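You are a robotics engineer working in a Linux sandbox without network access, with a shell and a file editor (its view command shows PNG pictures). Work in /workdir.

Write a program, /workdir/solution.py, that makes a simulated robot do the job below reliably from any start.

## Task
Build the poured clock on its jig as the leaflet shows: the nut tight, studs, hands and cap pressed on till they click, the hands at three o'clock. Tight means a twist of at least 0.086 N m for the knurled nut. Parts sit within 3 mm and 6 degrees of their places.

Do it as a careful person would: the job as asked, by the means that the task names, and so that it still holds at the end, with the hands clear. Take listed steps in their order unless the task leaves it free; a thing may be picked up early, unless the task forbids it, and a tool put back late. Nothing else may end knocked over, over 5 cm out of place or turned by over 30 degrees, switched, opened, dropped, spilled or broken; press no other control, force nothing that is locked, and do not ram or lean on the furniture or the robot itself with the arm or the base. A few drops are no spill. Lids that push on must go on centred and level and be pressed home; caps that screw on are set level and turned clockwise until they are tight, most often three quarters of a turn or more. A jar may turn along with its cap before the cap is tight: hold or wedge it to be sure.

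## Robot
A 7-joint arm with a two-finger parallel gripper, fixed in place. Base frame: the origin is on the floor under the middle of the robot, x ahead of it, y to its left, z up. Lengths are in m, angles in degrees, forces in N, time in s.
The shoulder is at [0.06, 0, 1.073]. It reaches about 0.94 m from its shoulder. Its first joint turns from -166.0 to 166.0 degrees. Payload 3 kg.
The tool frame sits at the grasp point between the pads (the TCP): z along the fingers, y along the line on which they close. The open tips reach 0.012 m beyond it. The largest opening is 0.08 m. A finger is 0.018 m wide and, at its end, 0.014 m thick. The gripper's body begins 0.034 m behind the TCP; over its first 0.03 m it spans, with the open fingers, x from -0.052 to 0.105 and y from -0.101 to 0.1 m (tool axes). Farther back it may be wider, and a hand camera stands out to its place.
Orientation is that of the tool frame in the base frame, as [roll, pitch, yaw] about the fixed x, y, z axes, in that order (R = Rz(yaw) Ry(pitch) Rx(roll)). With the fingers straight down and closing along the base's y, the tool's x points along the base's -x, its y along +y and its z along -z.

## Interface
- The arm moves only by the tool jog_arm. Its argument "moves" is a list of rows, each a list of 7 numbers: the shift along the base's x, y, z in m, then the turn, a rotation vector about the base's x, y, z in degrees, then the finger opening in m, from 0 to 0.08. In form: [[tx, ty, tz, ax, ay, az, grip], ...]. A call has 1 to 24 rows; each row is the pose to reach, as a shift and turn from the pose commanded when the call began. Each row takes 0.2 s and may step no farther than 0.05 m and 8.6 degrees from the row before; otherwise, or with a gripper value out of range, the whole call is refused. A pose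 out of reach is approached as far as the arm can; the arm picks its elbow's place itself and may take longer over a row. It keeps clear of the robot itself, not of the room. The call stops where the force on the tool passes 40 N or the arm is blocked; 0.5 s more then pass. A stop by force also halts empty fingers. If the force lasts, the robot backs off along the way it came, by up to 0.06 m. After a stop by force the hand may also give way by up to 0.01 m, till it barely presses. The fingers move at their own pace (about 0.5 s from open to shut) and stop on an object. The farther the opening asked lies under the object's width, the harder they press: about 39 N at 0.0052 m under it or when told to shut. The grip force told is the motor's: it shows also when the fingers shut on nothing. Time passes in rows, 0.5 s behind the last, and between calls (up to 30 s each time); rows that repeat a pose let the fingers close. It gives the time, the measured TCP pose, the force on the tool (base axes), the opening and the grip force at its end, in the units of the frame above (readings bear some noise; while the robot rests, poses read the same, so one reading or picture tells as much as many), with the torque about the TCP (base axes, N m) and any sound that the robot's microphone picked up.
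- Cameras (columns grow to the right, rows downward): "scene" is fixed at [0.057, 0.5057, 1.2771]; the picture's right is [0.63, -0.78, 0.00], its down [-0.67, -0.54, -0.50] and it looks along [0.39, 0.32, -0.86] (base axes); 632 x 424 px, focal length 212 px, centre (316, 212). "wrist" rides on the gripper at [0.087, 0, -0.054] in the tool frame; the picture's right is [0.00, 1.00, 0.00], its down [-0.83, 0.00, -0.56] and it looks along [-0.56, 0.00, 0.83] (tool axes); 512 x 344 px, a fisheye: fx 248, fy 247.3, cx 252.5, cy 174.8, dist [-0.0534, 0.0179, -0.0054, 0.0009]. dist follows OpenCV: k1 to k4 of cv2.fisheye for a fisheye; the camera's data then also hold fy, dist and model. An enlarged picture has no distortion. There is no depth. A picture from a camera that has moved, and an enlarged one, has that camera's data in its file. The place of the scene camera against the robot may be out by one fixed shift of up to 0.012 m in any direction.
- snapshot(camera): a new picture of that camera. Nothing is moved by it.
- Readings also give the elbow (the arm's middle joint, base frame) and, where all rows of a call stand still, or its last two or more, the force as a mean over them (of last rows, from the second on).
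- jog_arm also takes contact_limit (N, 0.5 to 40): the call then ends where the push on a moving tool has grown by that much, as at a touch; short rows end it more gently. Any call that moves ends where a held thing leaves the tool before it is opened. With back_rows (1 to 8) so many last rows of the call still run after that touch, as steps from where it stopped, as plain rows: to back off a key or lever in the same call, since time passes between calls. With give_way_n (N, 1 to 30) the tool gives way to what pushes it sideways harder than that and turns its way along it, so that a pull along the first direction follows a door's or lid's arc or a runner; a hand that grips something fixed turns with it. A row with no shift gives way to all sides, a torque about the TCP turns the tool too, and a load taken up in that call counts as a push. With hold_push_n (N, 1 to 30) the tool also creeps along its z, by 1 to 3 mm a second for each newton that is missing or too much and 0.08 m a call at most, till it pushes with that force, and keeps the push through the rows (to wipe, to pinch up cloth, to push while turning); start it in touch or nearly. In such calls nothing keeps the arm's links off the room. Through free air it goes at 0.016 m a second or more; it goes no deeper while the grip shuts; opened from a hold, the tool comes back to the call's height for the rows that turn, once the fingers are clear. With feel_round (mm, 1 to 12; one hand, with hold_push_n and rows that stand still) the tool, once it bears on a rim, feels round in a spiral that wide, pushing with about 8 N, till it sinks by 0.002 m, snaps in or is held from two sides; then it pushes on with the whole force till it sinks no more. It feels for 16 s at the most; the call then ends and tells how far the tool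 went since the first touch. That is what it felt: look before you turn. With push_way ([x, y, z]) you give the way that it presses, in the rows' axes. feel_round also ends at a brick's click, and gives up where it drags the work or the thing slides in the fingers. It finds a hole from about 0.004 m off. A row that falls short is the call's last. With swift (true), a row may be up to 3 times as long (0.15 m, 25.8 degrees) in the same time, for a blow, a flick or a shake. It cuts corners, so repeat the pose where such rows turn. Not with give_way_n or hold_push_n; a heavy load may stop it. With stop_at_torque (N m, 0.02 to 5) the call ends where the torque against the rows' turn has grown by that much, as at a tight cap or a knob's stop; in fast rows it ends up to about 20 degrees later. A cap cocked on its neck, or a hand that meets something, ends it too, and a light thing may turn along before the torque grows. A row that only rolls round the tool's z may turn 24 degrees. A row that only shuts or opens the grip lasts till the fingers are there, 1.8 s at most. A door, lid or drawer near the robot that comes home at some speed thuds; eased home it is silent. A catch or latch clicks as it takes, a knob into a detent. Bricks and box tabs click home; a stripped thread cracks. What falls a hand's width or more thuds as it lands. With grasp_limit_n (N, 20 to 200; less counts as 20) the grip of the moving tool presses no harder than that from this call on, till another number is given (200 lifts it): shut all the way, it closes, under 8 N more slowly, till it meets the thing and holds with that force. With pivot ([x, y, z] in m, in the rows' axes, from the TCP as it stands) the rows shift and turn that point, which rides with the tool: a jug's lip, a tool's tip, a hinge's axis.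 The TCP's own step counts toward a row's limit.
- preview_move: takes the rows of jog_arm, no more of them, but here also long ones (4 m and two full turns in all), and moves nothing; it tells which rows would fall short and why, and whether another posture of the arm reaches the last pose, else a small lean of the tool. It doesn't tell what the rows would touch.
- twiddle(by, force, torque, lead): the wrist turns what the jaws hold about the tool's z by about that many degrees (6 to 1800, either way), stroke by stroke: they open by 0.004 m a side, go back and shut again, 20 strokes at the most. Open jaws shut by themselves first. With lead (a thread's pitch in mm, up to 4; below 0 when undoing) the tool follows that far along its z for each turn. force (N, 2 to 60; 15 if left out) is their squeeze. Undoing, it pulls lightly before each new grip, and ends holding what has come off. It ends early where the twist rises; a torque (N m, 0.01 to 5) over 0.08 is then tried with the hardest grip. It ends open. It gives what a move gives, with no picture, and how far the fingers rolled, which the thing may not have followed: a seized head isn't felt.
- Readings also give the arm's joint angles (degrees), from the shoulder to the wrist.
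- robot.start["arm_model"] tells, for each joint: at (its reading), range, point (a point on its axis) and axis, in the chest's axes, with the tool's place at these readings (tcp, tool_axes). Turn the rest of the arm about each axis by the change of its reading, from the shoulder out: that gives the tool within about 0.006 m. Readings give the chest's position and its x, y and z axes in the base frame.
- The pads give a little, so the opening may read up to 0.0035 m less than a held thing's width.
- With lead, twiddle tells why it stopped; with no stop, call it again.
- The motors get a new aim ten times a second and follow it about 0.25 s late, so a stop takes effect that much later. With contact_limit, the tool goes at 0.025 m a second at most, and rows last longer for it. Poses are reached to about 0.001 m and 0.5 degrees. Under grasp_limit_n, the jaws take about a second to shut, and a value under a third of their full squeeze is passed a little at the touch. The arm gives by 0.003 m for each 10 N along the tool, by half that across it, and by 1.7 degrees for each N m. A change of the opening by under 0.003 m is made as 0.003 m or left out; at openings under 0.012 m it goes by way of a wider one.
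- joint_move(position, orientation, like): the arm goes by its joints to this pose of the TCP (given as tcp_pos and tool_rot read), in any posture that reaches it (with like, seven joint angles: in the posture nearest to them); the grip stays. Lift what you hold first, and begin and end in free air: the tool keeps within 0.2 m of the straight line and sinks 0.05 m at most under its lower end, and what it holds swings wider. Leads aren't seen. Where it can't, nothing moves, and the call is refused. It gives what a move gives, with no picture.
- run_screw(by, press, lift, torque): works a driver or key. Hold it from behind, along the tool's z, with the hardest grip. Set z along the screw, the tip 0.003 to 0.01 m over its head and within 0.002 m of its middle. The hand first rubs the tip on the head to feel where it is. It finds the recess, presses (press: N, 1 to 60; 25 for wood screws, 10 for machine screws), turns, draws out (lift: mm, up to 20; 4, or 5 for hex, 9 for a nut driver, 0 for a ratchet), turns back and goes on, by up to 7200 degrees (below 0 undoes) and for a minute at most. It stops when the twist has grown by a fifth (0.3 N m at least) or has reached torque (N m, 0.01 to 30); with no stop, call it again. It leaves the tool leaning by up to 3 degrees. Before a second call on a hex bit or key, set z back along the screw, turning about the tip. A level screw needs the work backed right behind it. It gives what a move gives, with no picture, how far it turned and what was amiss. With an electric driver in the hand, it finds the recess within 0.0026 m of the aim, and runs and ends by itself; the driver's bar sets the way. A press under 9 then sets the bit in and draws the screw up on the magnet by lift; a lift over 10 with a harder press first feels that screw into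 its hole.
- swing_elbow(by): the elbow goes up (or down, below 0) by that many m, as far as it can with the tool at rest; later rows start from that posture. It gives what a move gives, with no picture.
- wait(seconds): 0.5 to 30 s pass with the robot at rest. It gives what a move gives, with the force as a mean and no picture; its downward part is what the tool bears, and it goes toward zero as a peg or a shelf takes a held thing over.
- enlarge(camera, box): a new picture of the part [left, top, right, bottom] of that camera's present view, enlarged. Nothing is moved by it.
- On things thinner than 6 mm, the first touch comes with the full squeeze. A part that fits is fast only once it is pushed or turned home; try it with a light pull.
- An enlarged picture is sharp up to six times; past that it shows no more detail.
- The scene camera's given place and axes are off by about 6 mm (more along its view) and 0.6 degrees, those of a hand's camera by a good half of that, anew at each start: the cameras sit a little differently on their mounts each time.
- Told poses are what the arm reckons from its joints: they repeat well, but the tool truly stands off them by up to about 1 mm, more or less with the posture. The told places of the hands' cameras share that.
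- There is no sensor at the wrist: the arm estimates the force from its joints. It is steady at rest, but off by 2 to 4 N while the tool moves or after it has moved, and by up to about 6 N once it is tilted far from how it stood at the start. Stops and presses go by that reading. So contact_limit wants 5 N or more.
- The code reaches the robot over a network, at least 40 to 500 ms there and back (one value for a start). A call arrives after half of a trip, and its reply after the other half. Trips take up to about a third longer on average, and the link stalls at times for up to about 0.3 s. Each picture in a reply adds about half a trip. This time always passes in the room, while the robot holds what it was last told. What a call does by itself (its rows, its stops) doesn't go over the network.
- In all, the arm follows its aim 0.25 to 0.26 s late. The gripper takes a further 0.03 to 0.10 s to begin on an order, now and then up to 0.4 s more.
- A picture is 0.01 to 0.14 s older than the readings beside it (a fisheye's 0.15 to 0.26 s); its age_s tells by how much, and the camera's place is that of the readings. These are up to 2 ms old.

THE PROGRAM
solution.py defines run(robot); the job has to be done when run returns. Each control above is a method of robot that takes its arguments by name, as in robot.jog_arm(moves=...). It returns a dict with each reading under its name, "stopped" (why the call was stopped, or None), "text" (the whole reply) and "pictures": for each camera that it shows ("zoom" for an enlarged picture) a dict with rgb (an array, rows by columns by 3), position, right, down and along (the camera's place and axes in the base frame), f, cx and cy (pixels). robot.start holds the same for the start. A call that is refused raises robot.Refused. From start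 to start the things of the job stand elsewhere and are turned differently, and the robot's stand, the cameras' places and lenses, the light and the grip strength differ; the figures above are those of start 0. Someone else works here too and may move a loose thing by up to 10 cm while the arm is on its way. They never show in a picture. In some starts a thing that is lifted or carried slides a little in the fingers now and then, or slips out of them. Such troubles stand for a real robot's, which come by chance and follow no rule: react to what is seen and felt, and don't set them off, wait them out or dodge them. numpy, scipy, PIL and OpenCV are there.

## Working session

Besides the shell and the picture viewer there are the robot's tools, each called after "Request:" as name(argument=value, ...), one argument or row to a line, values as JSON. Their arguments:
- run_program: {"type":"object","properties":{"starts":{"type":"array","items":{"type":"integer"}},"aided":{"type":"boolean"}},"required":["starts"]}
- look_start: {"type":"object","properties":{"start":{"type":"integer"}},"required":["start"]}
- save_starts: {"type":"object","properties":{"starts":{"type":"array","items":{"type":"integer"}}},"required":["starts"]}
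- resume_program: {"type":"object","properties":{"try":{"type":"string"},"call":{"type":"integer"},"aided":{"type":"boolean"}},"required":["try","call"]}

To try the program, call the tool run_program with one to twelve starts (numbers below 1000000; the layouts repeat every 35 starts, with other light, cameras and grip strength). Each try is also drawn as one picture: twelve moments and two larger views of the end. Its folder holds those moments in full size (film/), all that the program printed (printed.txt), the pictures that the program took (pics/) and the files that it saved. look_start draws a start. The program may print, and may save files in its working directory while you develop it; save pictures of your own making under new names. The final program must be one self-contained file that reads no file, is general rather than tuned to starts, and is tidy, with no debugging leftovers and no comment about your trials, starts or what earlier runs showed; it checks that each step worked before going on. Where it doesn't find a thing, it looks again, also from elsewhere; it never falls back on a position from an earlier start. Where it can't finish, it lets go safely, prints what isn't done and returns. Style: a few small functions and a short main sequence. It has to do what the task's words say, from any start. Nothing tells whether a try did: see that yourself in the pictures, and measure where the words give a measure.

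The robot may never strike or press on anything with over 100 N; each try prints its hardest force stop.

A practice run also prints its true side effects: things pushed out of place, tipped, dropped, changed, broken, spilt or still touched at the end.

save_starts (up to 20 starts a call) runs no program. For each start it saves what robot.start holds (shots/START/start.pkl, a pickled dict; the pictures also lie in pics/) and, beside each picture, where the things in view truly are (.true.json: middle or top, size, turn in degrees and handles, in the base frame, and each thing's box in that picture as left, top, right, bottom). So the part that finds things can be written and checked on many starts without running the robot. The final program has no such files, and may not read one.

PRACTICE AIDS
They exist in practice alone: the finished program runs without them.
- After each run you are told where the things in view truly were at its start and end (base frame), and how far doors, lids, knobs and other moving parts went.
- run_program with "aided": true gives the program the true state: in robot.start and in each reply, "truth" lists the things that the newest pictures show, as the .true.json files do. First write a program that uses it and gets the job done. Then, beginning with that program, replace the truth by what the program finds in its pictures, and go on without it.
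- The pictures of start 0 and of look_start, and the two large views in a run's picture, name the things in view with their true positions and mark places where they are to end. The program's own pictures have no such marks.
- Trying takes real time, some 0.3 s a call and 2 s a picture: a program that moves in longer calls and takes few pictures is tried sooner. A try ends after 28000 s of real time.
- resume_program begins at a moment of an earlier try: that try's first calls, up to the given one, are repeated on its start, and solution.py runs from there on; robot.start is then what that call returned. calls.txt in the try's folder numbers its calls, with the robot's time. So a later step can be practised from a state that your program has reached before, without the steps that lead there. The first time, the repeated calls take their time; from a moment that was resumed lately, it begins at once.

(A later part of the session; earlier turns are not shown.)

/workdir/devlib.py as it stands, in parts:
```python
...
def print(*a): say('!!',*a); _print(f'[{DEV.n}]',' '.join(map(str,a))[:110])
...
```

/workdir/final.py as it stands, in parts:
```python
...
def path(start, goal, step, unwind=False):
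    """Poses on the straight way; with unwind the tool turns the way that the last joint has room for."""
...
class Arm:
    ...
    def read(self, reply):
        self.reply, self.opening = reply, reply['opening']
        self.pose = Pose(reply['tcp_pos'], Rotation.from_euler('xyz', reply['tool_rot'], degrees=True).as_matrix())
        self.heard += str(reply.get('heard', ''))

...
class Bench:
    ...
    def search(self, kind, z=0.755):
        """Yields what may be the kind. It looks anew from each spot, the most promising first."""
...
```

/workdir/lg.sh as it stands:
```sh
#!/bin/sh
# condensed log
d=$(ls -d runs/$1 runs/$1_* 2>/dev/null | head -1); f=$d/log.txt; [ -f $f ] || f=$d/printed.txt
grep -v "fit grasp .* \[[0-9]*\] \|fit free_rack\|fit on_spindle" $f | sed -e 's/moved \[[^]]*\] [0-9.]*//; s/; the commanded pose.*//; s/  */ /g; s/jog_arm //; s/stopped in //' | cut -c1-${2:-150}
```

Request:
run_program(
  starts=[58,72,77,78,80,81,84,88,89,60,66,74],
  aided=true,
)

```text
start 58: the program ran to its end; ended at 1527 s after 736 calls; force stops 0; side effects: none; picture: runs/041_start58/film.png
truly, at the start (base frame, m): clock movement middle [0.096, 0.416, 0.769], turned -130.0 degrees; heart clock face middle [0.01, 0.69, 0.776], turned -15.0 degrees; rubber washer middle [0.332, 0.239, 0.758], turned 138.0 degrees; brass washer middle [0.377, 0.199, 0.758], turned 138.0 degrees; gold hour stud middle [0.215, 0.424, 0.748], turned 140.0 degrees; gold hour stud middle [0.322, 0.416, 0.755], turned 135.0 degrees; gold hour stud middle [0.212, 0.354, 0.748], turned -88.0 degrees; gold hour stud middle [0.238, 0.288, 0.748], turned -40.0 degrees; white hour stud middle [0.286, 0.501, 0.746], turned 141.0 degrees; white hour stud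 middle [0.345, 0.439, 0.755], turned 135.0 degrees; white hour stud middle [0.369, 0.416, 0.755], turned 135.0 degrees; white hour stud middle [0.392, 0.393, 0.755], turned 135.0 degrees; white hour stud middle [0.374, 0.577, 0.748], turned -36.0 degrees; white hour stud middle [0.348, 0.606, 0.748], turned 18.0 degrees; white hour stud middle [0.379, 0.51, 0.748], turned -44.0 degrees; white hour stud middle [0.536, 0.535, 0.748], turned 80.0 degrees
truly, at the end (base frame, m): heart clock face middle [0.198, 0.552, 0.781], turned -47.0 degrees; gold hour stud middle [0.162, 0.6, 0.786], turned 22.0 degrees; gold hour stud middle [0.159, 0.515, 0.786], turned 106.0 degrees; gold hour stud middle [0.247, 0.597, 0.786], turned -86.0 degrees; gold hour stud middle [0.243, 0.512, 0.786], turned -23.0 degrees; white hour stud middle [0.144, 0.542, 0.786], turned -6.0 degrees; white hour stud middle [0.26, 0.538, 0.786], turned 105.0 degrees; white hour stud middle [0.185, 0.498, 0.786], turned 166.0 degrees; white hour stud middle [0.145, 0.573, 0.786], turned 166.0 degrees; white hour stud middle [0.22, 0.613, 0.786], turned -54.0 degrees; white hour stud middle [0.261, 0.569, 0.786], turned 46.0 degrees; white hour stud middle [0.216, 0.497, 0.786], turned -26.0 degrees; white hour stud middle [0.189, 0.614, 0.786], turned 117.0 degrees; knurled nut middle [0.202, 0.556, 0.79], turned 163.0 degrees; hour hand middle [0.213, 0.543, 0.8], turned -48.0 degrees; minute hand middle [0.219, 0.571, 0.807], turned -49.0 degrees
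[552] set_stud: it slipped out of the fingers

start 72: the program ran to its end; ended at 1405 s after 649 calls; force stops 0; side effects: none; picture: runs/041_start72/film.png
truly, at the start (base frame, m): clock movement middle [0.516, 0.25, 0.769], turned -144.0 degrees; heart clock face middle [0.657, 0.461, 0.776], turned -129.0 degrees; rubber washer middle [0.493, -0.066, 0.758], turned 89.0 degrees; brass washer middle [0.492, -0.126, 0.758], turned 89.0 degrees; gold hour stud middle [0.608, 0.101, 0.755], turned 91.0 degrees; gold hour stud middle [0.609, 0.068, 0.755], turned 91.0 degrees; gold hour stud middle [0.61, 0.035, 0.755], turned 91.0 degrees; gold hour stud middle [0.611, 0.002, 0.755], turned 91.0 degrees; white hour stud middle [0.8, 0.251, 0.748], turned 7.0 degrees; knurled nut middle [0.543, -0.068, 0.761], turned 89.0 degrees; hour hand middle [0.593, -0.08, 0.76], turned -91.0 degrees; minute hand middle [0.64, -0.135, 0.76], turned -91.0 degrees; centre cap middle [0.542, -0.127, 0.763], turned 89.0 degrees; stud rack middle [0.643, 0.052, 0.747], turned -89.0 degrees; parts board middle [0.577, -0.098, 0.75], turned -91.0 degrees
truly, at the end (base frame, m): heart clock face middle [0.679, 0.25, 0.781], turned -92.0 degrees; gold hour stud middle [0.626, 0.252, 0.786], turned 96.0 degrees; gold hour stud middle [0.684, 0.19, 0.786], turned 49.0 degrees; gold hour stud middle [0.745, 0.249, 0.786], turned 51.0 degrees; gold hour stud middle [0.687, 0.31, 0.786], turned 120.0 degrees; white hour stud middle [0.654, 0.199, 0.786], turned 97.0 degrees; white hour stud middle [0.717, 0.301, 0.786], turned -129.0 degrees; white hour stud middle [0.714, 0.197, 0.786], turned -179.0 degrees; white hour stud middle [0.633, 0.222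, 0.786], turned -132.0 degrees; white hour stud middle [0.737, 0.219, 0.786], turned -38.0 degrees; white hour stud middle [0.634, 0.282, 0.786], turned -138.0 degrees; white hour stud middle [0.657, 0.303, 0.786], turned 68.0 degrees; white hour stud middle [0.738, 0.279, 0.786], turned 56.0 degrees; knurled nut middle [0.685, 0.251, 0.79], turned 124.0 degrees; hour hand middle [0.685, 0.234, 0.8], turned -92.0 degrees; minute hand middle [0.709, 0.25, 0.807], turned -93.0 degrees

start 77: the program ran to its end; ended at 1615 s after 783 calls; force stops 1, the hardest at 40 N; side effects: none; picture: runs/041_start77/film.png
truly, at the start (base frame, m): clock movement middle [0.512, 0.185, 0.769], turned 95.0 degrees; heart clock face middle [0.669, 0.441, 0.776], turned -100.0 degrees; rubber washer middle [0.629, -0.188, 0.758], turned 99.0 degrees; brass washer middle [0.638, -0.248, 0.758], turned 99.0 degrees; gold hour stud middle [0.658, -0.034, 0.755], turned 95.0 degrees; gold hour stud middle [0.66, -0.067, 0.755], turned 95.0 degrees; gold hour stud middle [0.663, -0.1, 0.755], turned 95.0 degrees; white hour stud middle [0.696, -0.097, 0.755], turned 95.0 degrees; knurled nut middle [0.679, -0.181, 0.761], turned 99.0 degrees; hour hand middle [0.73, -0.185, 0.76], turned -81.0 degrees; minute hand middle [0.786, -0.23, 0.76], turned -81.0 degrees; centre cap middle [0.688, -0.24, 0.763], turned 99.0 degrees; face rest middle [0.675, 0.44, 0.756], turned -94.0 degrees
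truly, at the end (base frame, m): heart clock face middle [0.679, 0.15, 0.781], turned -91.0 degrees; gold hour stud middle [0.685, 0.21, 0.786], turned 9.0 degrees; gold hour stud middle [0.625, 0.15, 0.786], turned 123.0 degrees; gold hour stud middle [0.684, 0.09, 0.786], turned 142.0 degrees; gold hour stud middle [0.745, 0.149, 0.786], turned 142.0 degrees; white hour stud middle [0.737, 0.179, 0.786], turned 79.0 degrees; white hour stud middle [0.736, 0.119, 0.786], turned 136.0 degrees; white hour stud middle [0.654, 0.098, 0.786], turned -168.0 degrees; white hour stud middle [0.632, 0.12, 0.786], turned 62.0 degrees; white hour stud middle [0.633, 0.18, 0.786], turned 132.0 degrees; white hour stud middle [0.714, 0.097, 0.786], turned 46.0 degrees; white hour stud middle [0.655, 0.202, 0.786], turned 38.0 degrees; white hour stud middle [0.715, 0.201, 0.786], turned 124.0 degrees; knurled nut middle [0.685, 0.149, 0.79], turned 113.0 degrees; hour hand middle [0.685, 0.133, 0.8], turned -91.0 degrees; minute hand middle [0.708, 0.149, 0.807], turned -90.0 degrees
[116] clear_studs: it is no longer where it was

start 78: the program ran to its end; ended at 1389 s after 694 calls; force stops 2, the hardest at 40 N; side effects: none; picture: runs/041_start78/film.png
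truly, at the start (base frame, m): clock movement middle [0.473, -0.116, 0.769], turned -158.0 degrees; heart clock face middle [0.725, -0.002, 0.776], turned -110.0 degrees; rubber washer middle [0.225, -0.34, 0.758], turned 48.0 degrees; brass washer middle [0.185, -0.385, 0.758], turned 48.0 degrees; gold hour stud middle [0.419, -0.338, 0.755], turned 47.0 degrees; gold hour stud middle [0.396, -0.362, 0.755], turned 47.0 degrees; gold hour stud middle [0.373, -0.386, 0.755], turned 47.0 degrees; knurled nut middle [0.263, -0.374, 0.761], turned 48.0 degrees; hour hand middle [0.292, -0.415, 0.76], turned -132.0 degrees; minute hand middle [0.293, -0.488, 0.76], turned -132.0 degrees; centre cap middle [0.223, -0.419, 0.763], turned 48.0 degrees; stud rack middle [0.431, -0.372, 0.747], turned -133.0 degrees; parts board middle [0.268, -0.419, 0.75], turned -132.0 degrees
truly, at the end (base frame, m): heart clock face middle [0.587, -0.233, 0.781], turned -136.0 degrees; gold hour stud middle [0.635, -0.196, 0.786], turned 71.0 degrees; gold hour stud middle [0.55, -0.194, 0.786], turned 5.0 degrees; gold hour stud middle [0.548, -0.279, 0.786], turned 95.0 degrees; gold hour stud middle [0.633, -0.281, 0.786], turned 98.0 degrees; white hour stud middle [0.533, -0.252, 0.786], turned -118.0 degrees; white hour stud middle [0.65, -0.223, 0.786], turned 39.0 degrees; white hour stud middle [0.534, -0.221, 0.786], turned 20.0 degrees; white hour stud middle [0.649, -0.254, 0.786], turned -177.0 degrees; white hour stud middle [0.608, -0.18, 0.786], turned 89.0 degrees; white hour stud middle [0.577, -0.179, 0.786], turned 33.0 degrees; white hour stud middle [0.606, -0.296, 0.786], turned -96.0 degrees; white hour stud middle [0.575, -0.295, 0.786], turned 37.0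 degrees; knurled nut middle [0.591, -0.237, 0.79], turned 63.0 degrees; hour hand middle [0.579, -0.248, 0.8], turned -137.0 degrees; minute hand middle [0.608, -0.254, 0.807], turned -136.0 degrees

start 80: the program ran to its end; ended at 1307 s after 608 calls; force stops 0; side effects: none; picture: runs/041_start80/film.png
truly, at the start (base frame, m): clock movement middle [0.569, 0.15, 0.769], turned 74.0 degrees; heart clock face middle [0.736, 0.471, 0.776], turned -115.0 degrees; rubber washer middle [0.579, -0.119, 0.758], turned 83.0 degrees; brass washer middle [0.572, -0.178, 0.758], turned 83.0 degrees; gold hour stud middle [0.704, -0.028, 0.755], turned 91.0 degrees; gold hour stud middle [0.705, -0.061, 0.755], turned 91.0 degrees; knurled nut middle [0.629, -0.124, 0.761], turned 83.0 degrees; hour hand middle [0.677, -0.142, 0.76], turned -97.0 degrees; minute hand middle [0.719, -0.2, 0.76], turned -97.0 degrees; centre cap middle [0.622, -0.184, 0.763], turned 83.0 degrees
truly, at the end (base frame, m): heart clock face middle [0.729, 0.199, 0.781], turned -91.0 degrees; gold hour stud middle [0.736, 0.259, 0.786], turned 89.0 degrees; gold hour stud middle [0.675, 0.2, 0.786], turned -47.0 degrees; gold hour stud middle [0.734, 0.139, 0.786], turned 139.0 degrees; gold hour stud middle [0.795, 0.198, 0.786], turned 138.0 degrees; white hour stud middle [0.787, 0.228, 0.786], turned -112.0 degrees; white hour stud middle [0.787, 0.168, 0.786], turned 121.0 degrees; white hour stud middle [0.766, 0.251, 0.786], turned 16.0 degrees; white hour stud middle [0.704, 0.147, 0.786], turned -79.0 degrees; white hour stud middle [0.764, 0.147, 0.786], turned 92.0 degrees; white hour stud middle [0.683, 0.17, 0.786], turned -128.0 degrees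; white hour stud middle [0.683, 0.23, 0.786], turned 32.0 degrees; white hour stud middle [0.706, 0.251, 0.786], turned -25.0 degrees; knurled nut middle [0.735, 0.199, 0.79], turned 92.0 degrees; hour hand middle [0.735, 0.183, 0.8], turned -91.0 degrees; minute hand middle [0.758, 0.199, 0.807], turned -90.0 degrees

start 81: the program ran to its end; ended at 1932 s after 818 calls; force stops 0; side effects: none; picture: runs/041_start81/film.png
truly, at the start (base frame, m): clock movement middle [0.117, 0.465, 0.769], turned 76.0 degrees; heart clock face middle [0.03, 0.668, 0.776], turned -53.0 degrees; rubber washer middle [0.41, 0.219, 0.758], turned 140.0 degrees; brass washer middle [0.456, 0.18, 0.758], turned 140.0 degrees; gold hour stud middle [0.23, 0.375, 0.748], turned -88.0 degrees; gold hour stud middle [0.393, 0.416, 0.755], turned 135.0 degrees; gold hour stud middle [0.416, 0.393, 0.755], turned 135.0 degrees; gold hour stud middle [0.439, 0.369, 0.755], turned 135.0 degrees; white hour stud middle [0.412, 0.578, 0.748], turned -140.0 degrees; white hour stud middle [0.416, 0.439, 0.755], turned 135.0 degrees; white hour stud middle [0.435, 0.528, 0.748], turned 91.0 degrees; white hour stud middle [0.573, 0.401, 0.748], turned 112.0 degrees; white hour stud middle [0.505, 0.505, 0.748], turned -152.0 degrees; white hour stud middle [0.399, 0.543, 0.748], turned 25.0 degrees; white hour stud middle [0.552, 0.462, 0.748], turned 45.0 degrees; white hour stud middle [0.486, 0.416, 0.755], turned 135.0 degrees
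truly, at the end (base frame, m): heart clock face middle [0.269, 0.55, 0.781], turned -46.0 degrees; gold hour stud middle [0.316, 0.596, 0.786], turned -66.0 degrees; gold hour stud middle [0.315, 0.512, 0.786], turned 91.0 degrees; gold hour stud middle [0.231, 0.597, 0.786], turned 163.0 degrees; gold hour stud middle [0.23, 0.512, 0.786], turned -165.0 degrees; white hour stud middle [0.288, 0.496, 0.786], turned -144.0 degrees; white hour stud middle [0.215, 0.539, 0.786], turned 178.0 degrees; white hour stud middle [0.215, 0.57, 0.786], turned 105.0 degrees; white hour stud middle [0.331, 0.569, 0.786], turned 173.0 degrees; white hour stud middle [0.331, 0.538, 0.786], turned -150.0 degrees; white hour stud middle [0.257, 0.497, 0.786], turned -137.0 degrees; white hour stud middle [0.289, 0.612, 0.786], turned 76.0 degrees; white hour stud middle [0.258, 0.612, 0.786], turned 164.0 degrees; knurled nut middle [0.272, 0.555, 0.79], turned 161.0 degrees; hour hand middle [0.284, 0.543, 0.8], turned -45.0 degrees; minute hand middle [0.289, 0.571, 0.807], turned -47.0 degrees
[247] tighten_nut: it does not get tight
[283] tighten_nut: it does not get tight
[451] set_stud: it is no longer where it was
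[628] set_stud: it slipped out of the fingers

start 84: the program ran to its end; ended at 1467 s after 711 calls; force stops 0; side effects: none; picture: runs/041_start84/film.png
truly, at the start (base frame, m): clock movement middle [0.118, 0.392, 0.769], turned 76.0 degrees; heart clock face middle [0.072, 0.693, 0.776], turned -45.0 degrees; rubber washer middle [0.473, 0.228, 0.758], turned 136.0 degrees; brass washer middle [0.516, 0.186, 0.758], turned 136.0 degrees; gold hour stud middle [0.362, 0.355, 0.755], turned 136.0 degrees; gold hour stud middle [0.416, 0.521, 0.748], turned 50.0 degrees; gold hour stud middle [0.41, 0.309, 0.755], turned 136.0 degrees; gold hour stud middle [0.434, 0.286, 0.755], turned 136.0 degrees; white hour stud middle [0.385, 0.378, 0.755], turned 136.0 degrees; white hour stud middle [0.462, 0.438, 0.748], turned 56.0 degrees; white hour stud middle [0.433, 0.333, 0.755], turned 136.0 degrees; white hour stud middle [0.457, 0.31, 0.755], turned 136.0 degrees; white hour stud middle [0.435, 0.492, 0.748], turned 160.0 degrees; white hour stud middle [0.504, 0.402, 0.748], turned -7.0 degrees; white hour stud middle [0.558, 0.383, 0.748], turned -149.0 degrees; white hour stud middle [0.53, 0.369, 0.748], turned -135.0 degrees
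truly, at the end (base frame, m): heart clock face middle [0.269, 0.481, 0.781], turned -47.0 degrees; gold hour stud middle [0.233, 0.529, 0.786], turned 164.0 degrees; gold hour stud middle [0.229, 0.444, 0.786], turned 67.0 degrees; gold hour stud middle [0.314, 0.441, 0.786], turned -173.0 degrees; gold hour stud middle [0.318, 0.525, 0.786], turned -178.0 degrees; white hour stud middle [0.332, 0.498, 0.786], turned 172.0 degrees; white hour stud middle [0.216, 0.503, 0.786], turned 88.0 degrees; white hour stud middle [0.261, 0.543, 0.786], turned -113.0 degrees; white hour stud middle [0.331, 0.467, 0.786], turned 78.0 degrees; white hour stud middle [0.292, 0.542, 0.786], turned -110.0 degrees; white hour stud middle [0.256, 0.427, 0.786], turned 128.0 degrees; white hour stud middle [0.215, 0.472, 0.786], turned -180.0 degrees; white hour stud middle [0.287, 0.426, 0.786], turned -106.0 degrees; knurled nut middle [0.273, 0.485, 0.79], turned 151.0 degrees; hour hand middle [0.284, 0.473, 0.8], turned -47.0 degrees; minute hand middle [0.29, 0.5, 0.807], turned -48.0 degrees

start 88: the program ran to its end; ended at 1777 s after 703 calls; force stops 1, the hardest at 40 N; side effects: none; picture: runs/041_start88/film.png
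truly, at the start (base frame, m): clock movement middle [0.435, -0.083, 0.769], turned -34.0 degrees; heart clock face middle [0.663, 0.001, 0.776], turned -160.0 degrees; rubber washer middle [0.316, -0.35, 0.758], turned 38.0 degrees; brass washer middle [0.269, -0.387, 0.758], turned 38.0 degrees; gold hour stud middle [0.461, -0.271, 0.755], turned 48.0 degrees; gold hour stud middle [0.439, -0.296, 0.755], turned 48.0 degrees; gold hour stud middle [0.417, -0.32, 0.755], turned 48.0 degrees; gold hour stud middle [0.395, -0.345, 0.755], turned 48.0 degrees; white hour stud middle [0.442, -0.342, 0.755], turned 48.0 degrees; white hour stud middle [0.543, -0.493, 0.748], turned 72.0 degrees; white hour stud middle [0.488, -0.34, 0.755], turned 48.0 degrees; knurled nut middle [0.347, -0.39, 0.761], turned 38.0 degrees; hour hand middle [0.369, -0.436, 0.76], turned -142.0 degrees; minute hand middle [0.357, -0.507, 0.76], turned -142.0 degrees; centre cap middle [0.3, -0.427, 0.763], turned 38.0 degrees; stud rack middle [0.453, -0.33, 0.747], turned -132.0 degrees
truly, at the end (base frame, m): heart clock face middle [0.586, -0.163, 0.781], turned -137.0 degrees; gold hour stud middle [0.634, -0.126, 0.786], turned 48.0 degrees; gold hour stud middle [0.549, -0.123, 0.786], turned 7.0 degrees; gold hour stud middle [0.547, -0.208, 0.786], turned 22.0 degrees; gold hour stud middle [0.632, -0.211, 0.786], turned 113.0 degrees; white hour stud middle [0.648, -0.184, 0.786], turned 147.0 degrees; white hour stud middle [0.573, -0.224, 0.786], turned 23.0 degrees; white hour stud middle [0.604, -0.225, 0.786], turned 36.0 degrees; white hour stud middle [0.649, -0.153, 0.786], turned 44.0 degrees; white hour stud middle [0.532, -0.181, 0.786], turned 164.0 degrees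; white hour stud middle [0.533, -0.15, 0.786], turned -173.0 degrees; white hour stud middle [0.577, -0.109, 0.786], turned 22.0 degrees; white hour stud middle [0.608, -0.109, 0.786], turned 44.0 degrees; knurled nut middle [0.591, -0.166, 0.79], turned 51.0 degrees; hour hand middle [0.579, -0.177, 0.8], turned -137.0 degrees; minute hand middle [0.607, -0.183, 0.807], turned -137.0 degrees

start 89: the program ran to its end; ended at 1563 s after 693 calls; force stops 0; side effects: none; picture: runs/041_start89/film.png
truly, at the start (base frame, m): clock movement middle [0.186, 0.472, 0.769], turned -71.0 degrees; heart clock face middle [0.026, 0.792, 0.776], turned -28.0 degrees; rubber washer middle [0.44, 0.345, 0.758], turned 130.0 degrees; gold hour stud middle [0.345, 0.476, 0.755], turned 148.0 degrees; gold hour stud middle [0.373, 0.458, 0.755], turned 148.0 degrees; gold hour stud middle [0.402, 0.441, 0.755], turned 148.0 degrees; gold hour stud middle [0.43, 0.424, 0.755], turned 148.0 degrees; knurled nut middle [0.478, 0.378, 0.761], turned 130.0 degrees; hour hand middle [0.523, 0.401, 0.76], turned -50.0 degrees; minute hand middle [0.595, 0.392, 0.76], turned -50.0 degrees; stud rack middle [0.405, 0.478, 0.747], turned -32.0 degrees; face rest middle [0.028, 0.797, 0.756], turned -22.0 degrees
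truly, at the end (base frame, m): heart clock face middle [0.268, 0.622, 0.781], turned -45.0 degrees; gold hour stud middle [0.315, 0.584, 0.786], turned 89.0 degrees; gold hour stud middle [0.23, 0.584, 0.786], turned 101.0 degrees; gold hour stud middle [0.23, 0.669, 0.786], turned 180.0 degrees; gold hour stud middle [0.315, 0.669, 0.786], turned -167.0 degrees; white hour stud middle [0.33, 0.611, 0.786], turned 176.0 degrees; white hour stud middle [0.214, 0.611, 0.786], turned 152.0 degrees; white hour stud middle [0.288, 0.684, 0.786], turned 102.0 degrees; white hour stud middle [0.257, 0.684, 0.786], turned -108.0 degrees; white hour stud middle [0.288, 0.568, 0.786], turned 67.0 degrees; white hour stud middle [0.214, 0.642, 0.786], turned 8.0 degrees; white hour stud middle [0.33, 0.642, 0.786], turned 59.0 degrees; white hour stud middle [0.257, 0.568, 0.786], turned 67.0 degrees; knurled nut middle [0.272, 0.626, 0.79], turned 155.0 degrees; hour hand middle [0.284, 0.615, 0.8], turned -45.0 degrees; minute hand middle [0.289, 0.643, 0.807], turned -45.0 degrees

start 60: the program ran to its end; ended at 1459 s after 688 calls; force stops 0; side effects: none; picture: runs/041_start60/film.png
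truly, at the start (base frame, m): clock movement middle [0.445, 0.567, 0.769], turned 107.0 degrees; heart clock face middle [0.621, 0.6, 0.776], turned -83.0 degrees; rubber washer middle [0.465, -0.02, 0.758], turned 90.0 degrees; brass washer middle [0.465, -0.08, 0.758], turned 90.0 degrees; gold hour stud middle [0.545, 0.104, 0.755], turned 98.0 degrees; gold hour stud middle [0.55, 0.071, 0.755], turned 98.0 degrees; gold hour stud middle [0.554, 0.038, 0.755], turned 98.0 degrees; knurled nut middle [0.515, -0.02, 0.761], turned 90.0 degrees; hour hand middle [0.565, -0.031, 0.76], turned -90.0 degrees; minute hand middle [0.614, -0.085, 0.76], turned -90.0 degrees; centre cap middle [0.515, -0.08, 0.763], turned 90.0 degrees
truly, at the end (base frame, m): heart clock face middle [0.58, 0.3, 0.781], turned -92.0 degrees; gold hour stud middle [0.584, 0.24, 0.786], turned -59.0 degrees; gold hour stud middle [0.526, 0.302, 0.786], turned 126.0 degrees; gold hour stud middle [0.646, 0.298, 0.786], turned 51.0 degrees; gold hour stud middle [0.588, 0.36, 0.786], turned 125.0 degrees; white hour stud middle [0.533, 0.272, 0.786], turned -61.0 degrees; white hour stud middle [0.637, 0.268, 0.786], turned 113.0 degrees; white hour stud middle [0.554, 0.249, 0.786], turned 113.0 degrees; white hour stud middle [0.558, 0.353, 0.786], turned 102.0 degrees; white hour stud middle [0.535, 0.332, 0.786], turned -174.0 degrees; white hour stud middle [0.618, 0.351, 0.786], turned 117.0 degrees; white hour stud middle [0.614, 0.247, 0.786], turned 113.0 degrees; white hour stud middle [0.639, 0.328, 0.786], turned -120.0 degrees; knurled nut middle [0.585, 0.3, 0.79], turned 109.0 degrees; hour hand middle [0.585, 0.284, 0.8], turned -92.0 degrees; minute hand middle [0.609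, 0.3, 0.807], turned -92.0 degrees

start 66: the program ran to its end; ended at 1497 s after 722 calls; force stops 0; side effects: none; picture: runs/041_start66/film.png
truly, at the start (base frame, m): clock movement middle [0.142, 0.517, 0.769], turned -176.0 degrees; heart clock face middle [0.0, 0.781, 0.776], turned -73.0 degrees; rubber washer middle [0.387, 0.249, 0.758], turned 137.0 degrees; brass washer middle [0.431, 0.208, 0.758], turned 137.0 degrees; gold hour stud middle [0.299, 0.458, 0.755], turned 125.0 degrees; gold hour stud middle [0.318, 0.431, 0.755], turned 125.0 degrees; gold hour stud middle [0.355, 0.377, 0.755], turned 125.0 degrees; knurled nut middle [0.421, 0.286, 0.761], turned 137.0 degrees; hour hand middle [0.463, 0.315, 0.76], turned -43.0 degrees; minute hand middle [0.535, 0.314, 0.76], turned -43.0 degrees; centre cap middle [0.465, 0.245, 0.763], turned 137.0 degrees
truly, at the end (base frame, m): heart clock face middle [0.269, 0.622, 0.781], turned -46.0 degrees; gold hour stud middle [0.232, 0.669, 0.786], turned 122.0 degrees; gold hour stud middle [0.23, 0.584, 0.786], turned 7.0 degrees; gold hour stud middle [0.315, 0.583, 0.786], turned 80.0 degrees; gold hour stud middle [0.316, 0.667, 0.786], turned 24.0 degrees; white hour stud middle [0.288, 0.568, 0.786], turned 162.0 degrees; white hour stud middle [0.216, 0.642, 0.786], turned -131.0 degrees; white hour stud middle [0.331, 0.609, 0.786], turned 98.0 degrees; white hour stud middle [0.215, 0.611, 0.786], turned 135.0 degrees; white hour stud middle [0.332, 0.64, 0.786], turned 173.0 degrees; white hour stud middle [0.259, 0.684, 0.786], turned -62.0 degrees; white hour stud middle [0.257, 0.568, 0.786], turned 95.0 degrees; white hour stud middle [0.29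, 0.683, 0.786], turned 119.0 degrees; knurled nut middle [0.273, 0.626, 0.79], turned 160.0 degrees; hour hand middle [0.284, 0.614, 0.8], turned -45.0 degrees; minute hand middle [0.29, 0.642, 0.807], turned -47.0 degrees
[76] clear_studs: it is no longer where it was
[163] put_washer: it slipped out of the fingers
[176] put_washer: the fingers met something
[205] put_washer: the fingers met something

start 74: the program ran to its end; ended at 1461 s after 652 calls; force stops 0; side effects: none; picture: runs/041_start74/film.png
truly, at the start (base frame, m): clock movement middle [0.121, 0.428, 0.769], turned -97.0 degrees; heart clock face middle [0.042, 0.677, 0.776], turned -68.0 degrees; rubber washer middle [0.406, 0.125, 0.758], turned 136.0 degrees; brass washer middle [0.45, 0.084, 0.758], turned 136.0 degrees; gold hour stud middle [0.362, 0.353, 0.755], turned 136.0 degrees; gold hour stud middle [0.305, 0.348, 0.748], turned -1.0 degrees; gold hour stud middle [0.409, 0.307, 0.755], turned 136.0 degrees; gold hour stud middle [0.433, 0.284, 0.755], turned 136.0 degrees; white hour stud middle [0.467, 0.416, 0.748], turned -48.0 degrees; white hour stud middle [0.408, 0.354, 0.755], turned 136.0 degrees; white hour stud middle [0.442, 0.451, 0.748], turned 103.0 degrees; white hour stud middle [0.456, 0.308, 0.755], turned 136.0 degrees; white hour stud middle [0.381, 0.437, 0.748], turned -50.0 degrees; white hour stud middle [0.408, 0.554, 0.748], turned -112.0 degrees; knurled nut middle [0.441, 0.161, 0.761], turned 136.0 degrees; hour hand middle [0.484, 0.189, 0.76], turned -44.0 degrees
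truly, at the end (base frame, m): heart clock face middle [0.269, 0.481, 0.781], turned -46.0 degrees; gold hour stud middle [0.232, 0.529, 0.786], turned 107.0 degrees; gold hour stud middle [0.23, 0.444, 0.786], turned 43.0 degrees; gold hour stud middle [0.315, 0.442, 0.786], turned -178.0 degrees; gold hour stud middle [0.316, 0.527, 0.786], turned -179.0 degrees; white hour stud middle [0.331, 0.5, 0.786], turned -21.0 degrees; white hour stud middle [0.29, 0.543, 0.786], turned -134.0 degrees; white hour stud middle [0.331, 0.469, 0.786], turned 102.0 degrees; white hour stud middle [0.215, 0.471, 0.786], turned -164.0 degrees; white hour stud middle [0.259, 0.544, 0.786], turned -172.0 degrees; white hour stud middle [0.215, 0.502, 0.786], turned -96.0 degrees; white hour stud middle [0.287, 0.427, 0.786], turned -151.0 degrees; white hour stud middle [0.256, 0.428, 0.786], turned -151.0 degrees; knurled nut middle [0.272, 0.485, 0.79], turned 152.0 degrees; hour hand middle [0.284, 0.473, 0.8], turned -46.0 degrees; minute hand middle [0.289, 0.502, 0.807], turned -45.0 degrees
```

```bash
cd /workdir; cat > ends.py <<'E'
# ends.py PREFIX : last on_spindle picture of each run
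import sys,glob,cv2,numpy as np,os
ims=[]
for d in sorted(glob.glob(f'/workdir/runs/{sys.argv[1]}_*')):
    ps=sorted(glob.glob(d+'/pics/*.png'),key=os.path.getmtime) or sorted(glob.glob(d+'/pics/*.jpg'))
    ps=sorted(ps,key=lambda p:int(os.path.basename(p).split('_')[0]))
    im=cv2.resize(cv2.imread(ps[-1]),(380,380)); cv2.putText(im,os.path.basename(d)+' '+os.path.basename(ps[-1])[:4],(3,20),0,0.6,(0,255,255),2); ims.append(im)
while len(ims)%4: ims.append(ims[0]*0)
cv2.imwrite('/workdir/pics/m.png',np.vstack([np.hstack(ims[i:i+4]) for i in range(0,len(ims),4)]))
E
ls runs/041_start81/pics | tail -3; ls runs/041_start81/pics | wc -l; python3 ends.py 041; ./lg.sh 041_start81 250 | awk -F'[][ ]' '$2>=190 && $2<=320' | cut -c1-230 | grep -v 'fit examine' | head -50
```

```text
876_zoom.png
878_zoom.json
878_zoom.png
416
[193 368] grip at [ 0.331 -0.091 0.761] yaw -30 lean 0 shift 0 tips -3.0 w 0.0218 clear [179. 165. 107. 153. 118.] over -320
[195 377] fit grasp nut [61, 62, 63] [0.4417 0.2573 0.7608] yaw -0.0 tilt 0.5 q 0.98 
[201 391] fit take_aim nut [64] [0.2714 0.5554 0.8352] yaw 44.9 tilt 0.8 q 0.97 
[201 391] held [0.368 0.0652 8.8949] w 0.0207 25.9 aim-pose [ 0.0636 -0.4176 -0.0147] [63, 27, 6, 118, -4, 35, 12]
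[203 396] # [0.2719, 0.5557, 0.8066] F [-0.5, 1.1, 1.1] w 0.0207 row 10: touch
[203 396] lowered: tool-goal [-0.1643 0.188 -0.0882] F [-0.5, 1.1, 1.1]
[204 398] == tighten_nut real 576 cpu 45
[209 446] # twiddle [0.2717, 0.5547, 0.7986] F [0.2, 0.8, -0.7] w 0.0331 {'fingers rolled': 720.0, 'strokes': 5}
[213 500] # twiddle [0.2717, 0.5545, 0.8] F [0.6, 1.3, 0.1] w 0.0343 {'fingers rolled': 720.0, 'strokes': 6}
[217 544] # twiddle [0.2724, 0.5551, 0.7992] F [1.4, 2.3, 0.9] w 0.032 {'fingers rolled': 720.0, 'strokes': 5}
[221 565] # twiddle [0.272, 0.5544, 0.8012] F [-0.3, 0.4, -0.2] w 0.0338 the twist at the wrist rose to the torque asked for {'fingers rolled': 46.0, 'strokes': 2}
[225 580] # twiddle [0.2722, 0.5541, 0.8014] F [0.8, 1.1, -0.2] w 0.0329 the twist at the wrist rose to the torque asked for {'fingers rolled': 22.0, 'strokes': 2}
[229 600] # twiddle [0.2723, 0.5552, 0.801] F [0.8, 1.1, 0.4] w 0.034 {'fingers rolled': 90.0, 'strokes': 3}
[233 622] # twiddle [0.2719, 0.5552, 0.8013] F [1.1, 0.7, -0.1] w 0.0331 {'fingers rolled': 90.0, 'strokes': 3}
[237 637] # twiddle [0.2716, 0.5552, 0.8012] F [0.6, 0.5, 0.6] w 0.034 {'fingers rolled': 90.0, 'strokes': 2}
[241 659] # twiddle [0.2713, 0.5551, 0.8014] F [0.6, -0.2, -2.1] w 0.034 {'fingers rolled': 90.0, 'strokes': 3}
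[245 682] # twiddle [0.2713, 0.555, 0.801] F [1.1, 1.2, 0.9] w 0.034 {'fingers rolled': 90.0, 'strokes': 3}
[247 686] !! tighten_nut: it does not get tight
[249 689] == tighten_nut real 1078 cpu 45
[253 709] # twiddle [0.2715, 0.5551, 0.8019] F [1.1, 0.6, -0.5] w 0.0329 the twist at the wrist rose to the torque asked for {'fingers rolled': 39.0, 'strokes': 2}
[257 722] # twiddle [0.2715, 0.555, 0.8016] F [0.3, 0.9, 0.4] w 0.0322 {'fingers rolled': 90.0, 'strokes': 2}
[261 742] # twiddle [0.2719, 0.5542, 0.8018] F [0.0, 1.2, -0.5] w 0.0338 the twist at the wrist rose to the torque asked for {'fingers rolled': 59.0, 'strokes': 2}
[265 763] # twiddle [0.2716, 0.5541, 0.8011] F [0.4, 1.0, -0.3] w 0.0329 {'fingers rolled': 90.0, 'strokes': 2}
[269 776] # twiddle [0.2718, 0.5554, 0.801] F [-0.5, 0.5, -1.2] w 0.0327 {'fingers rolled': 90.0, 'strokes': 2}
[273 790] # twiddle [0.2718, 0.5551, 0.8012] F [-1.8, 0.2, 0.6] w 0.0329 {'fingers rolled': 90.0, 'strokes': 2}
[277 804] # twiddle [0.2714, 0.5553, 0.8015] F [1.3, 0.5, -0.4] w 0.0329 {'fingers rolled': 90.0, 'strokes': 2}
[281 819] # twiddle [0.271, 0.5549, 0.8013] F [0.8, 0.9, -1.0] w 0.0329 {'fingers rolled': 90.0, 'strokes': 2}
[283 824] !! tighten_nut: it does not get tight
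[285 826] == tighten_nut real 1260 cpu 46
[289 844] # twiddle [0.271, 0.5556, 0.8015] F [0.6, 1.2, 0.9] w 0.0327 the twist at the wrist rose to the torque asked for {'fingers rolled': 1.0, 'strokes': 2}
[293 857] # twiddle [0.2713, 0.5548, 0.8013] F [1.0, 1.2, -1.5] w 0.032 {'fingers rolled': 90.0, 'strokes': 2}
[297 871] # twiddle [0.2718, 0.5555, 0.8013] F [0.4, -0.4, 1.2] w 0.0329 {'fingers rolled': 90.0, 'strokes': 2}
[301 891] # twiddle [0.2719, 0.5547, 0.8013] F [0.3, 0.4, -0.8] w 0.0329 the twist at the wrist rose to the torque asked for {'fingers rolled': 60.0, 'strokes': 2}
[305 905] # twiddle [0.2715, 0.5551, 0.801] F [0.5, 0.4, 0.6] w 0.0322 {'fingers rolled': 90.0, 'strokes': 2}
[309 920] # twiddle [0.2716, 0.5554, 0.8015] F [-0.6, 0.1, -1.8] w 0.0329 {'fingers rolled': 90.0, 'strokes': 2}
[313 940] # twiddle [0.2716, 0.5552, 0.8015] F [0.6, 0.1, -0.3] w 0.0329 the twist at the wrist rose to the torque asked for {'fingers rolled': 60.0, 'strokes': 2}
[320 950] fit find_nut nut [65, 66] [0.2713 0.5551 0.791 ] yaw 0.0 tilt 0.1 q 0.86 
[320 950] == measure_face real 1436 cpu 46
```

View /workdir/pics/m.png

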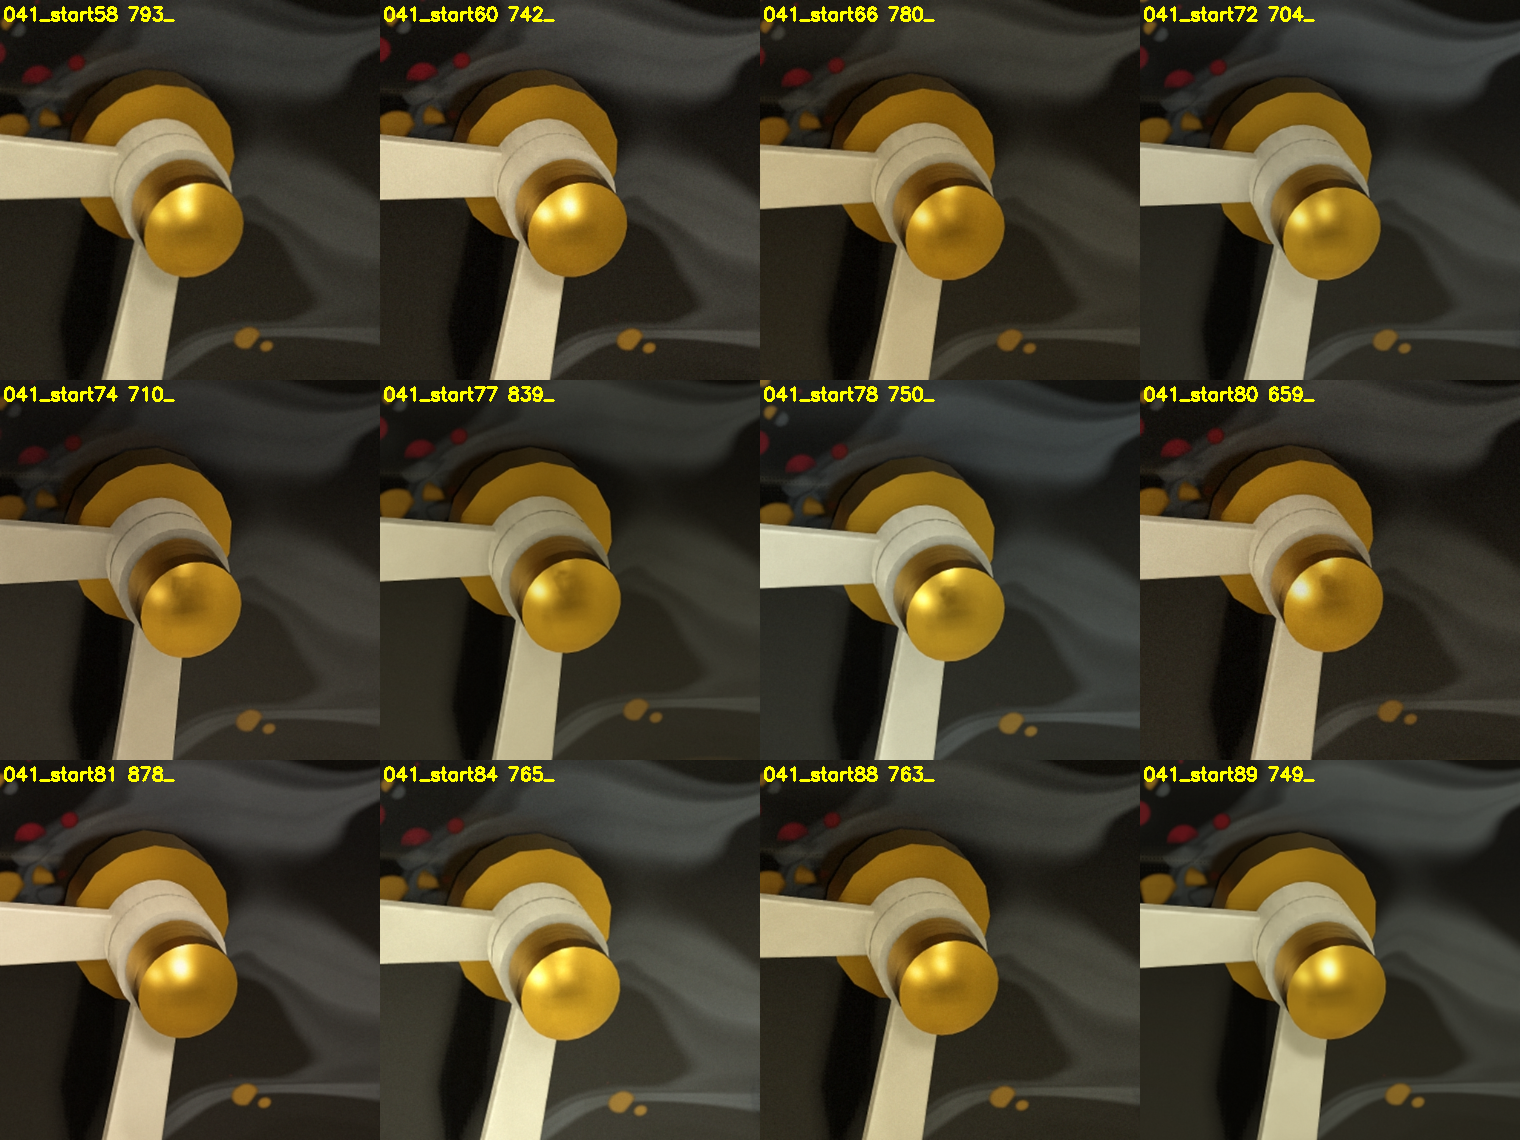

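```bash
cd /workdir && cat > y4.py <<'E'
import glob,re
for d in sorted(glob.glob('runs/03[789]_*')+glob.glob('runs/041_*')):
    L=open(d+'/log.txt').read().splitlines(); o=[]; g=''
    for i,l in enumerate(L):
        if '# twiddle' in l: o.append(re.search(r"rolled': (-?\d+)",l).group(1)+('*' if 'twist' in l else '')+('!' if 'heard' in l else ''))
        if 'held' in l and not o and ' w 0.02' in l: g=l.split(' w ')[1].split()[1]
    if o: print(d[5:].replace('start',''),g,' '.join(o)[:110])
E
python3 y4.py; grep -h 'twiddle' runs/041_start81/calls.txt | head -5 | cut -c1-300
```

```text
037_35 7.8 720 720 720 12* 2* 2*
037_38 24.1 720 720 720 22* 12* 21*
037_41 8.2 720 720 686* 60* 77*
037_44 37.0 720 720 688* 67* 11*
037_48 33.6 720 720 720 2* 41* 3*
037_52 23.4 720 720 720 1* 2* 11*
037_75 4.7 720 720 686* 60* 2*
037_82 34.8 720 720 720 22* 3* 12*
037_85 25.2 720 720 720 33* 22* 59*
037_86 stopped 720 720 720 2* 60* 60*
038_20 9.0 720 720 686* 31* 2*
038_21 31.8 720 720 720 3* 60* 60*
038_24 25.5 720 720 720 11* 59* 60*
038_25 25.8 720 720 720 2* 60* 60*
038_26 13.7 720 720 686* 60* 2*
038_28 8.2 720 720 720 50* 60* 90 90 90 90 90 2* 2* 2*
038_29 34.1 720 720 720 12* 59* 59*
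038_30 8.5 720 720 720 2* 60* 61*
038_31 31.4 720 720 720 12* 2* 11*
039_22 25.4 720 720 720 22* 11* 21*
039_23 21.4 720 720 720 2* 12* 22*
039_32 30.8 720 720 720 3* 60* 2*
039_33 8.6 720 720 720 56* 60* 37*
039_34 7.5 720 720 720 2* 60* 90 90 90 90 90 2* 2* 2*
039_35 8.6 720 720 720 2* 22* 59*
039_36 6.6 720 720 720 2* 77* 77*
039_44 37.1 720 720 688* 61* 2*
039_56 26.0 720 720 684* 60* 2*
039_59 8.5 720 720 720 12* 60* 78*
039_61 13.0 720 720 720 64* 90 90 2* 90 2*
039_62 42.2 720 720 687* 60* 2*
041_58 41.0 720 720 720 2* 61* 37*
041_60 12.0 720 720 720 2* 60* 79*
041_66 42.8 720 720 720 2* 60* 30*
041_72 44.3 720 720 720 22* 11* 12*
041_74 8.9 720 720 720 39* 22* 60*
041_77 42.5 720 720 720 22* 12* 21*
041_78 22.0 720 720 720 46* 21* 64*
041_80 stopped 720 720 720 22* 60* 78*
041_81 25.9 720 720 720 46* 22* 90 90 90 90 90 39* 90 59* 90 90 90 90 90 1* 90 90 60* 90 90 60*
041_84 11.7 720 720 720 12* 60* 60*
041_88 7.7 720 720 720 2* 59* 78*
041_89 7.5 720 720 720 2* 60* 79*
209 445.8 s twiddle
213 500.5 s twiddle
217 543.8 s twiddle
221 565.0 s twiddle
225 580.1 s twiddle
```

```bash
cd /workdir && for s in 041_start77 041_start78 041_start88 039_start22 039_start61 039_start62 039_start44; do echo == $s; grep -n -B2 'passed\|40 N\|force on the tool' runs/$s/log.txt | grep -v touch | cut -c1-210 | head -8; done
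```

```text
== 041_start77
312-[567 1238]   fit grasp white stud(90) [153, 154, 155] [0.5108 0.1497 0.7457] yaw -14.7 tilt 0.3 q 0.84 moved [ 0.4 -0.1  0.1] 1.2 | true [ 3.2 -0.7  0.3] yaw -105.0 tilt 90 z [0.739, 0.753]
313-[567 1238]   fit grasp white stud(90) [155] [0.5108 0.1497 0.746 ] yaw -14.8 tilt 0.4 q 0.81 moved [ 0.  -0.   0.3] 0.1 | true [ 3.2 -0.7 -0. ] yaw -105.0 tilt 90 z [0.739, 0.753]
314:[568 1242]    # jog_arm [0.5024, 0.1517, 0.7552] F [0.4, -1.4, 2.0] w 0.0198 stopped in row 15: the force on the tool passed its limit at 40 N (the 
== 041_start78
160-[302 700]    # jog_arm [0.547, -0.2789, 0.7971] F [-1.4, 0.9, 15.7] w 0.0139  
161-[303 701]   pressed False [ 0.5588 -0.4779 -2.2096]
162:[304 702]    # jog_arm [0.5462, -0.2778, 0.7971] F [0.8, -0.3, 1.4] w 0.0229 stopped in row 1: the force on the tool passed its limit at 40 N (the  
--
312-[529 1092]   fit grasp white stud(90) [135, 136, 137] [ 0.4653 -0.11    0.746 ] yaw -67.4 tilt 0.7 q 0.85 moved [ 0.2 -0.3 -0.2] 0.9 | true [ 1.7 -3.  -0. ] yaw -158.0 tilt 90 z [0.739, 0.753]
313-[529 1092]   fit grasp white stud(90) [137] [ 0.4654 -0.11    0.7464] yaw -67.4 tilt 0.7 q 1.00 moved [0.  0.  0.3] 0.0 | true [ 1.6 -3.  -0.4] yaw -158.0 tilt 90 z [0.739, 0.753]
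314:[531 1097]    # jog_arm [0.4623, -0.1029, 0.7549] F [-0.9, -0.7, 2.2] w 0.0118 stopped in row 1: the force on the tool passed its limit at 40 N (the  
== 041_start88
318-[552 1428]   fit grasp white stud(90) [148, 149, 150] [ 0.4674 -0.0445  0.7446] yaw -59.7 tilt 0.2 q 0.80 moved [ 0.4 -0.2 -0.3] 1.5 | true [ 1.6 -2.5  1.4] yaw -150.0 tilt 90 z [0.739, 0.753]
319-[552 1428]   fit grasp white stud(90) [150] [ 0.4676 -0.0444  0.745 ] yaw -59.8 tilt 0.2 q 0.76 moved [0.2 0.  0.4] 0.1 | true [ 1.4 -2.6  1. ] yaw -150.0 tilt 90 z [0.739, 0.753]
320:[553 1433]    # jog_arm [0.4627, -0.036, 0.7553] F [-3.4, 1.0, -0.4] w 0.0198 stopped in row 15: the force on the tool passed its limit at 40 N (the 
== 039_start22
215-[383 919]   fit grasp white stud [99, 100, 101] [ 0.6046 -0.0163  0.7584] yaw 0.1 tilt 0.3 q 1.00 moved [ 0.   0.  -0.2] 0.3 | true [-0.6  0.3 -3.4] yaw 88.0 tilt 0 z [0.747, 0.763]
216-[383 919]   fit grasp white stud [101] [ 0.6044 -0.0162  0.7585] yaw 0.1 tilt 0.3 q 1.00 moved [-0.2  0.1  0.1] 0.0 | true [-0.4  0.2 -3.5] yaw 88.0 tilt 0 z [0.747, 0.763]
217:[385 925]    # jog_arm [0.6046, -0.0161, 0.7696] F [-0.5, 0.7, 2.0] w 0.0104 stopped in row 4: the force on the tool passed its limit at 40 N (the  
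== 039_start61
53-[78 124]   fit grasp gold stud [26, 27, 31] [0.4055 0.5459 0.7512] yaw -0.6 tilt 0.3 q 0.99 moved [ 0.1  0.1 -0.2] 0.5 | true [-0.5  1.1 -3.2] yaw -161.0 tilt 0 z [0.74, 0.756]
54-[78 124]   fit grasp gold stud [31] [0.4058 0.5459 0.7513] yaw -0.6 tilt 0.4 q 0.97 moved [ 0.2 -0.   0.2] 0.0 | true [-0.8  1.1 -3.3] yaw -161.0 tilt 0 z [0.74, 0.756]
55:[80 134]    # jog_arm [0.4048, 0.5462, 0.7627] F [0.6, 0.8, 1.2] w 0.0134 stopped in row 4: the force on the tool passed its limit at 40 N (the  
== 039_start62
54-[81 143]   held [-4.7757 -0.3042 10.2241] w 0.0156 41.7 aim-pose [ 0.1558 -0.3127  0.2873] [39, 29, -20, 128, 22, 26, 2]
== 039_start44
193-[350 765]   fit grasp white stud [92, 93, 94] [0.3692 0.3712 0.7586] yaw 0.2 tilt 0.3 q 0.98 moved [-0.2  0.   0.4] 0.3 | true [-0.2  0.8 -3.6] yaw 100.0 tilt 0 z [0.747, 0.763]
194-[350 765]   fit grasp white stud [94] [0.3692 0.3711 0.7589] yaw 0.2 tilt 0.3 q 0.99 moved [-0.  -0.1  0.3] 0.0 | true [-0.2  0.9 -3.9] yaw 100.0 tilt 0 z [0.747, 0.763]
195:[352 774]    # jog_arm [0.3699, 0.3714, 0.7696] F [0.9, -0.5, -1.0] w 0.0108 stopped in row 3: the force on the tool passed its limit at 40 N (the  
```

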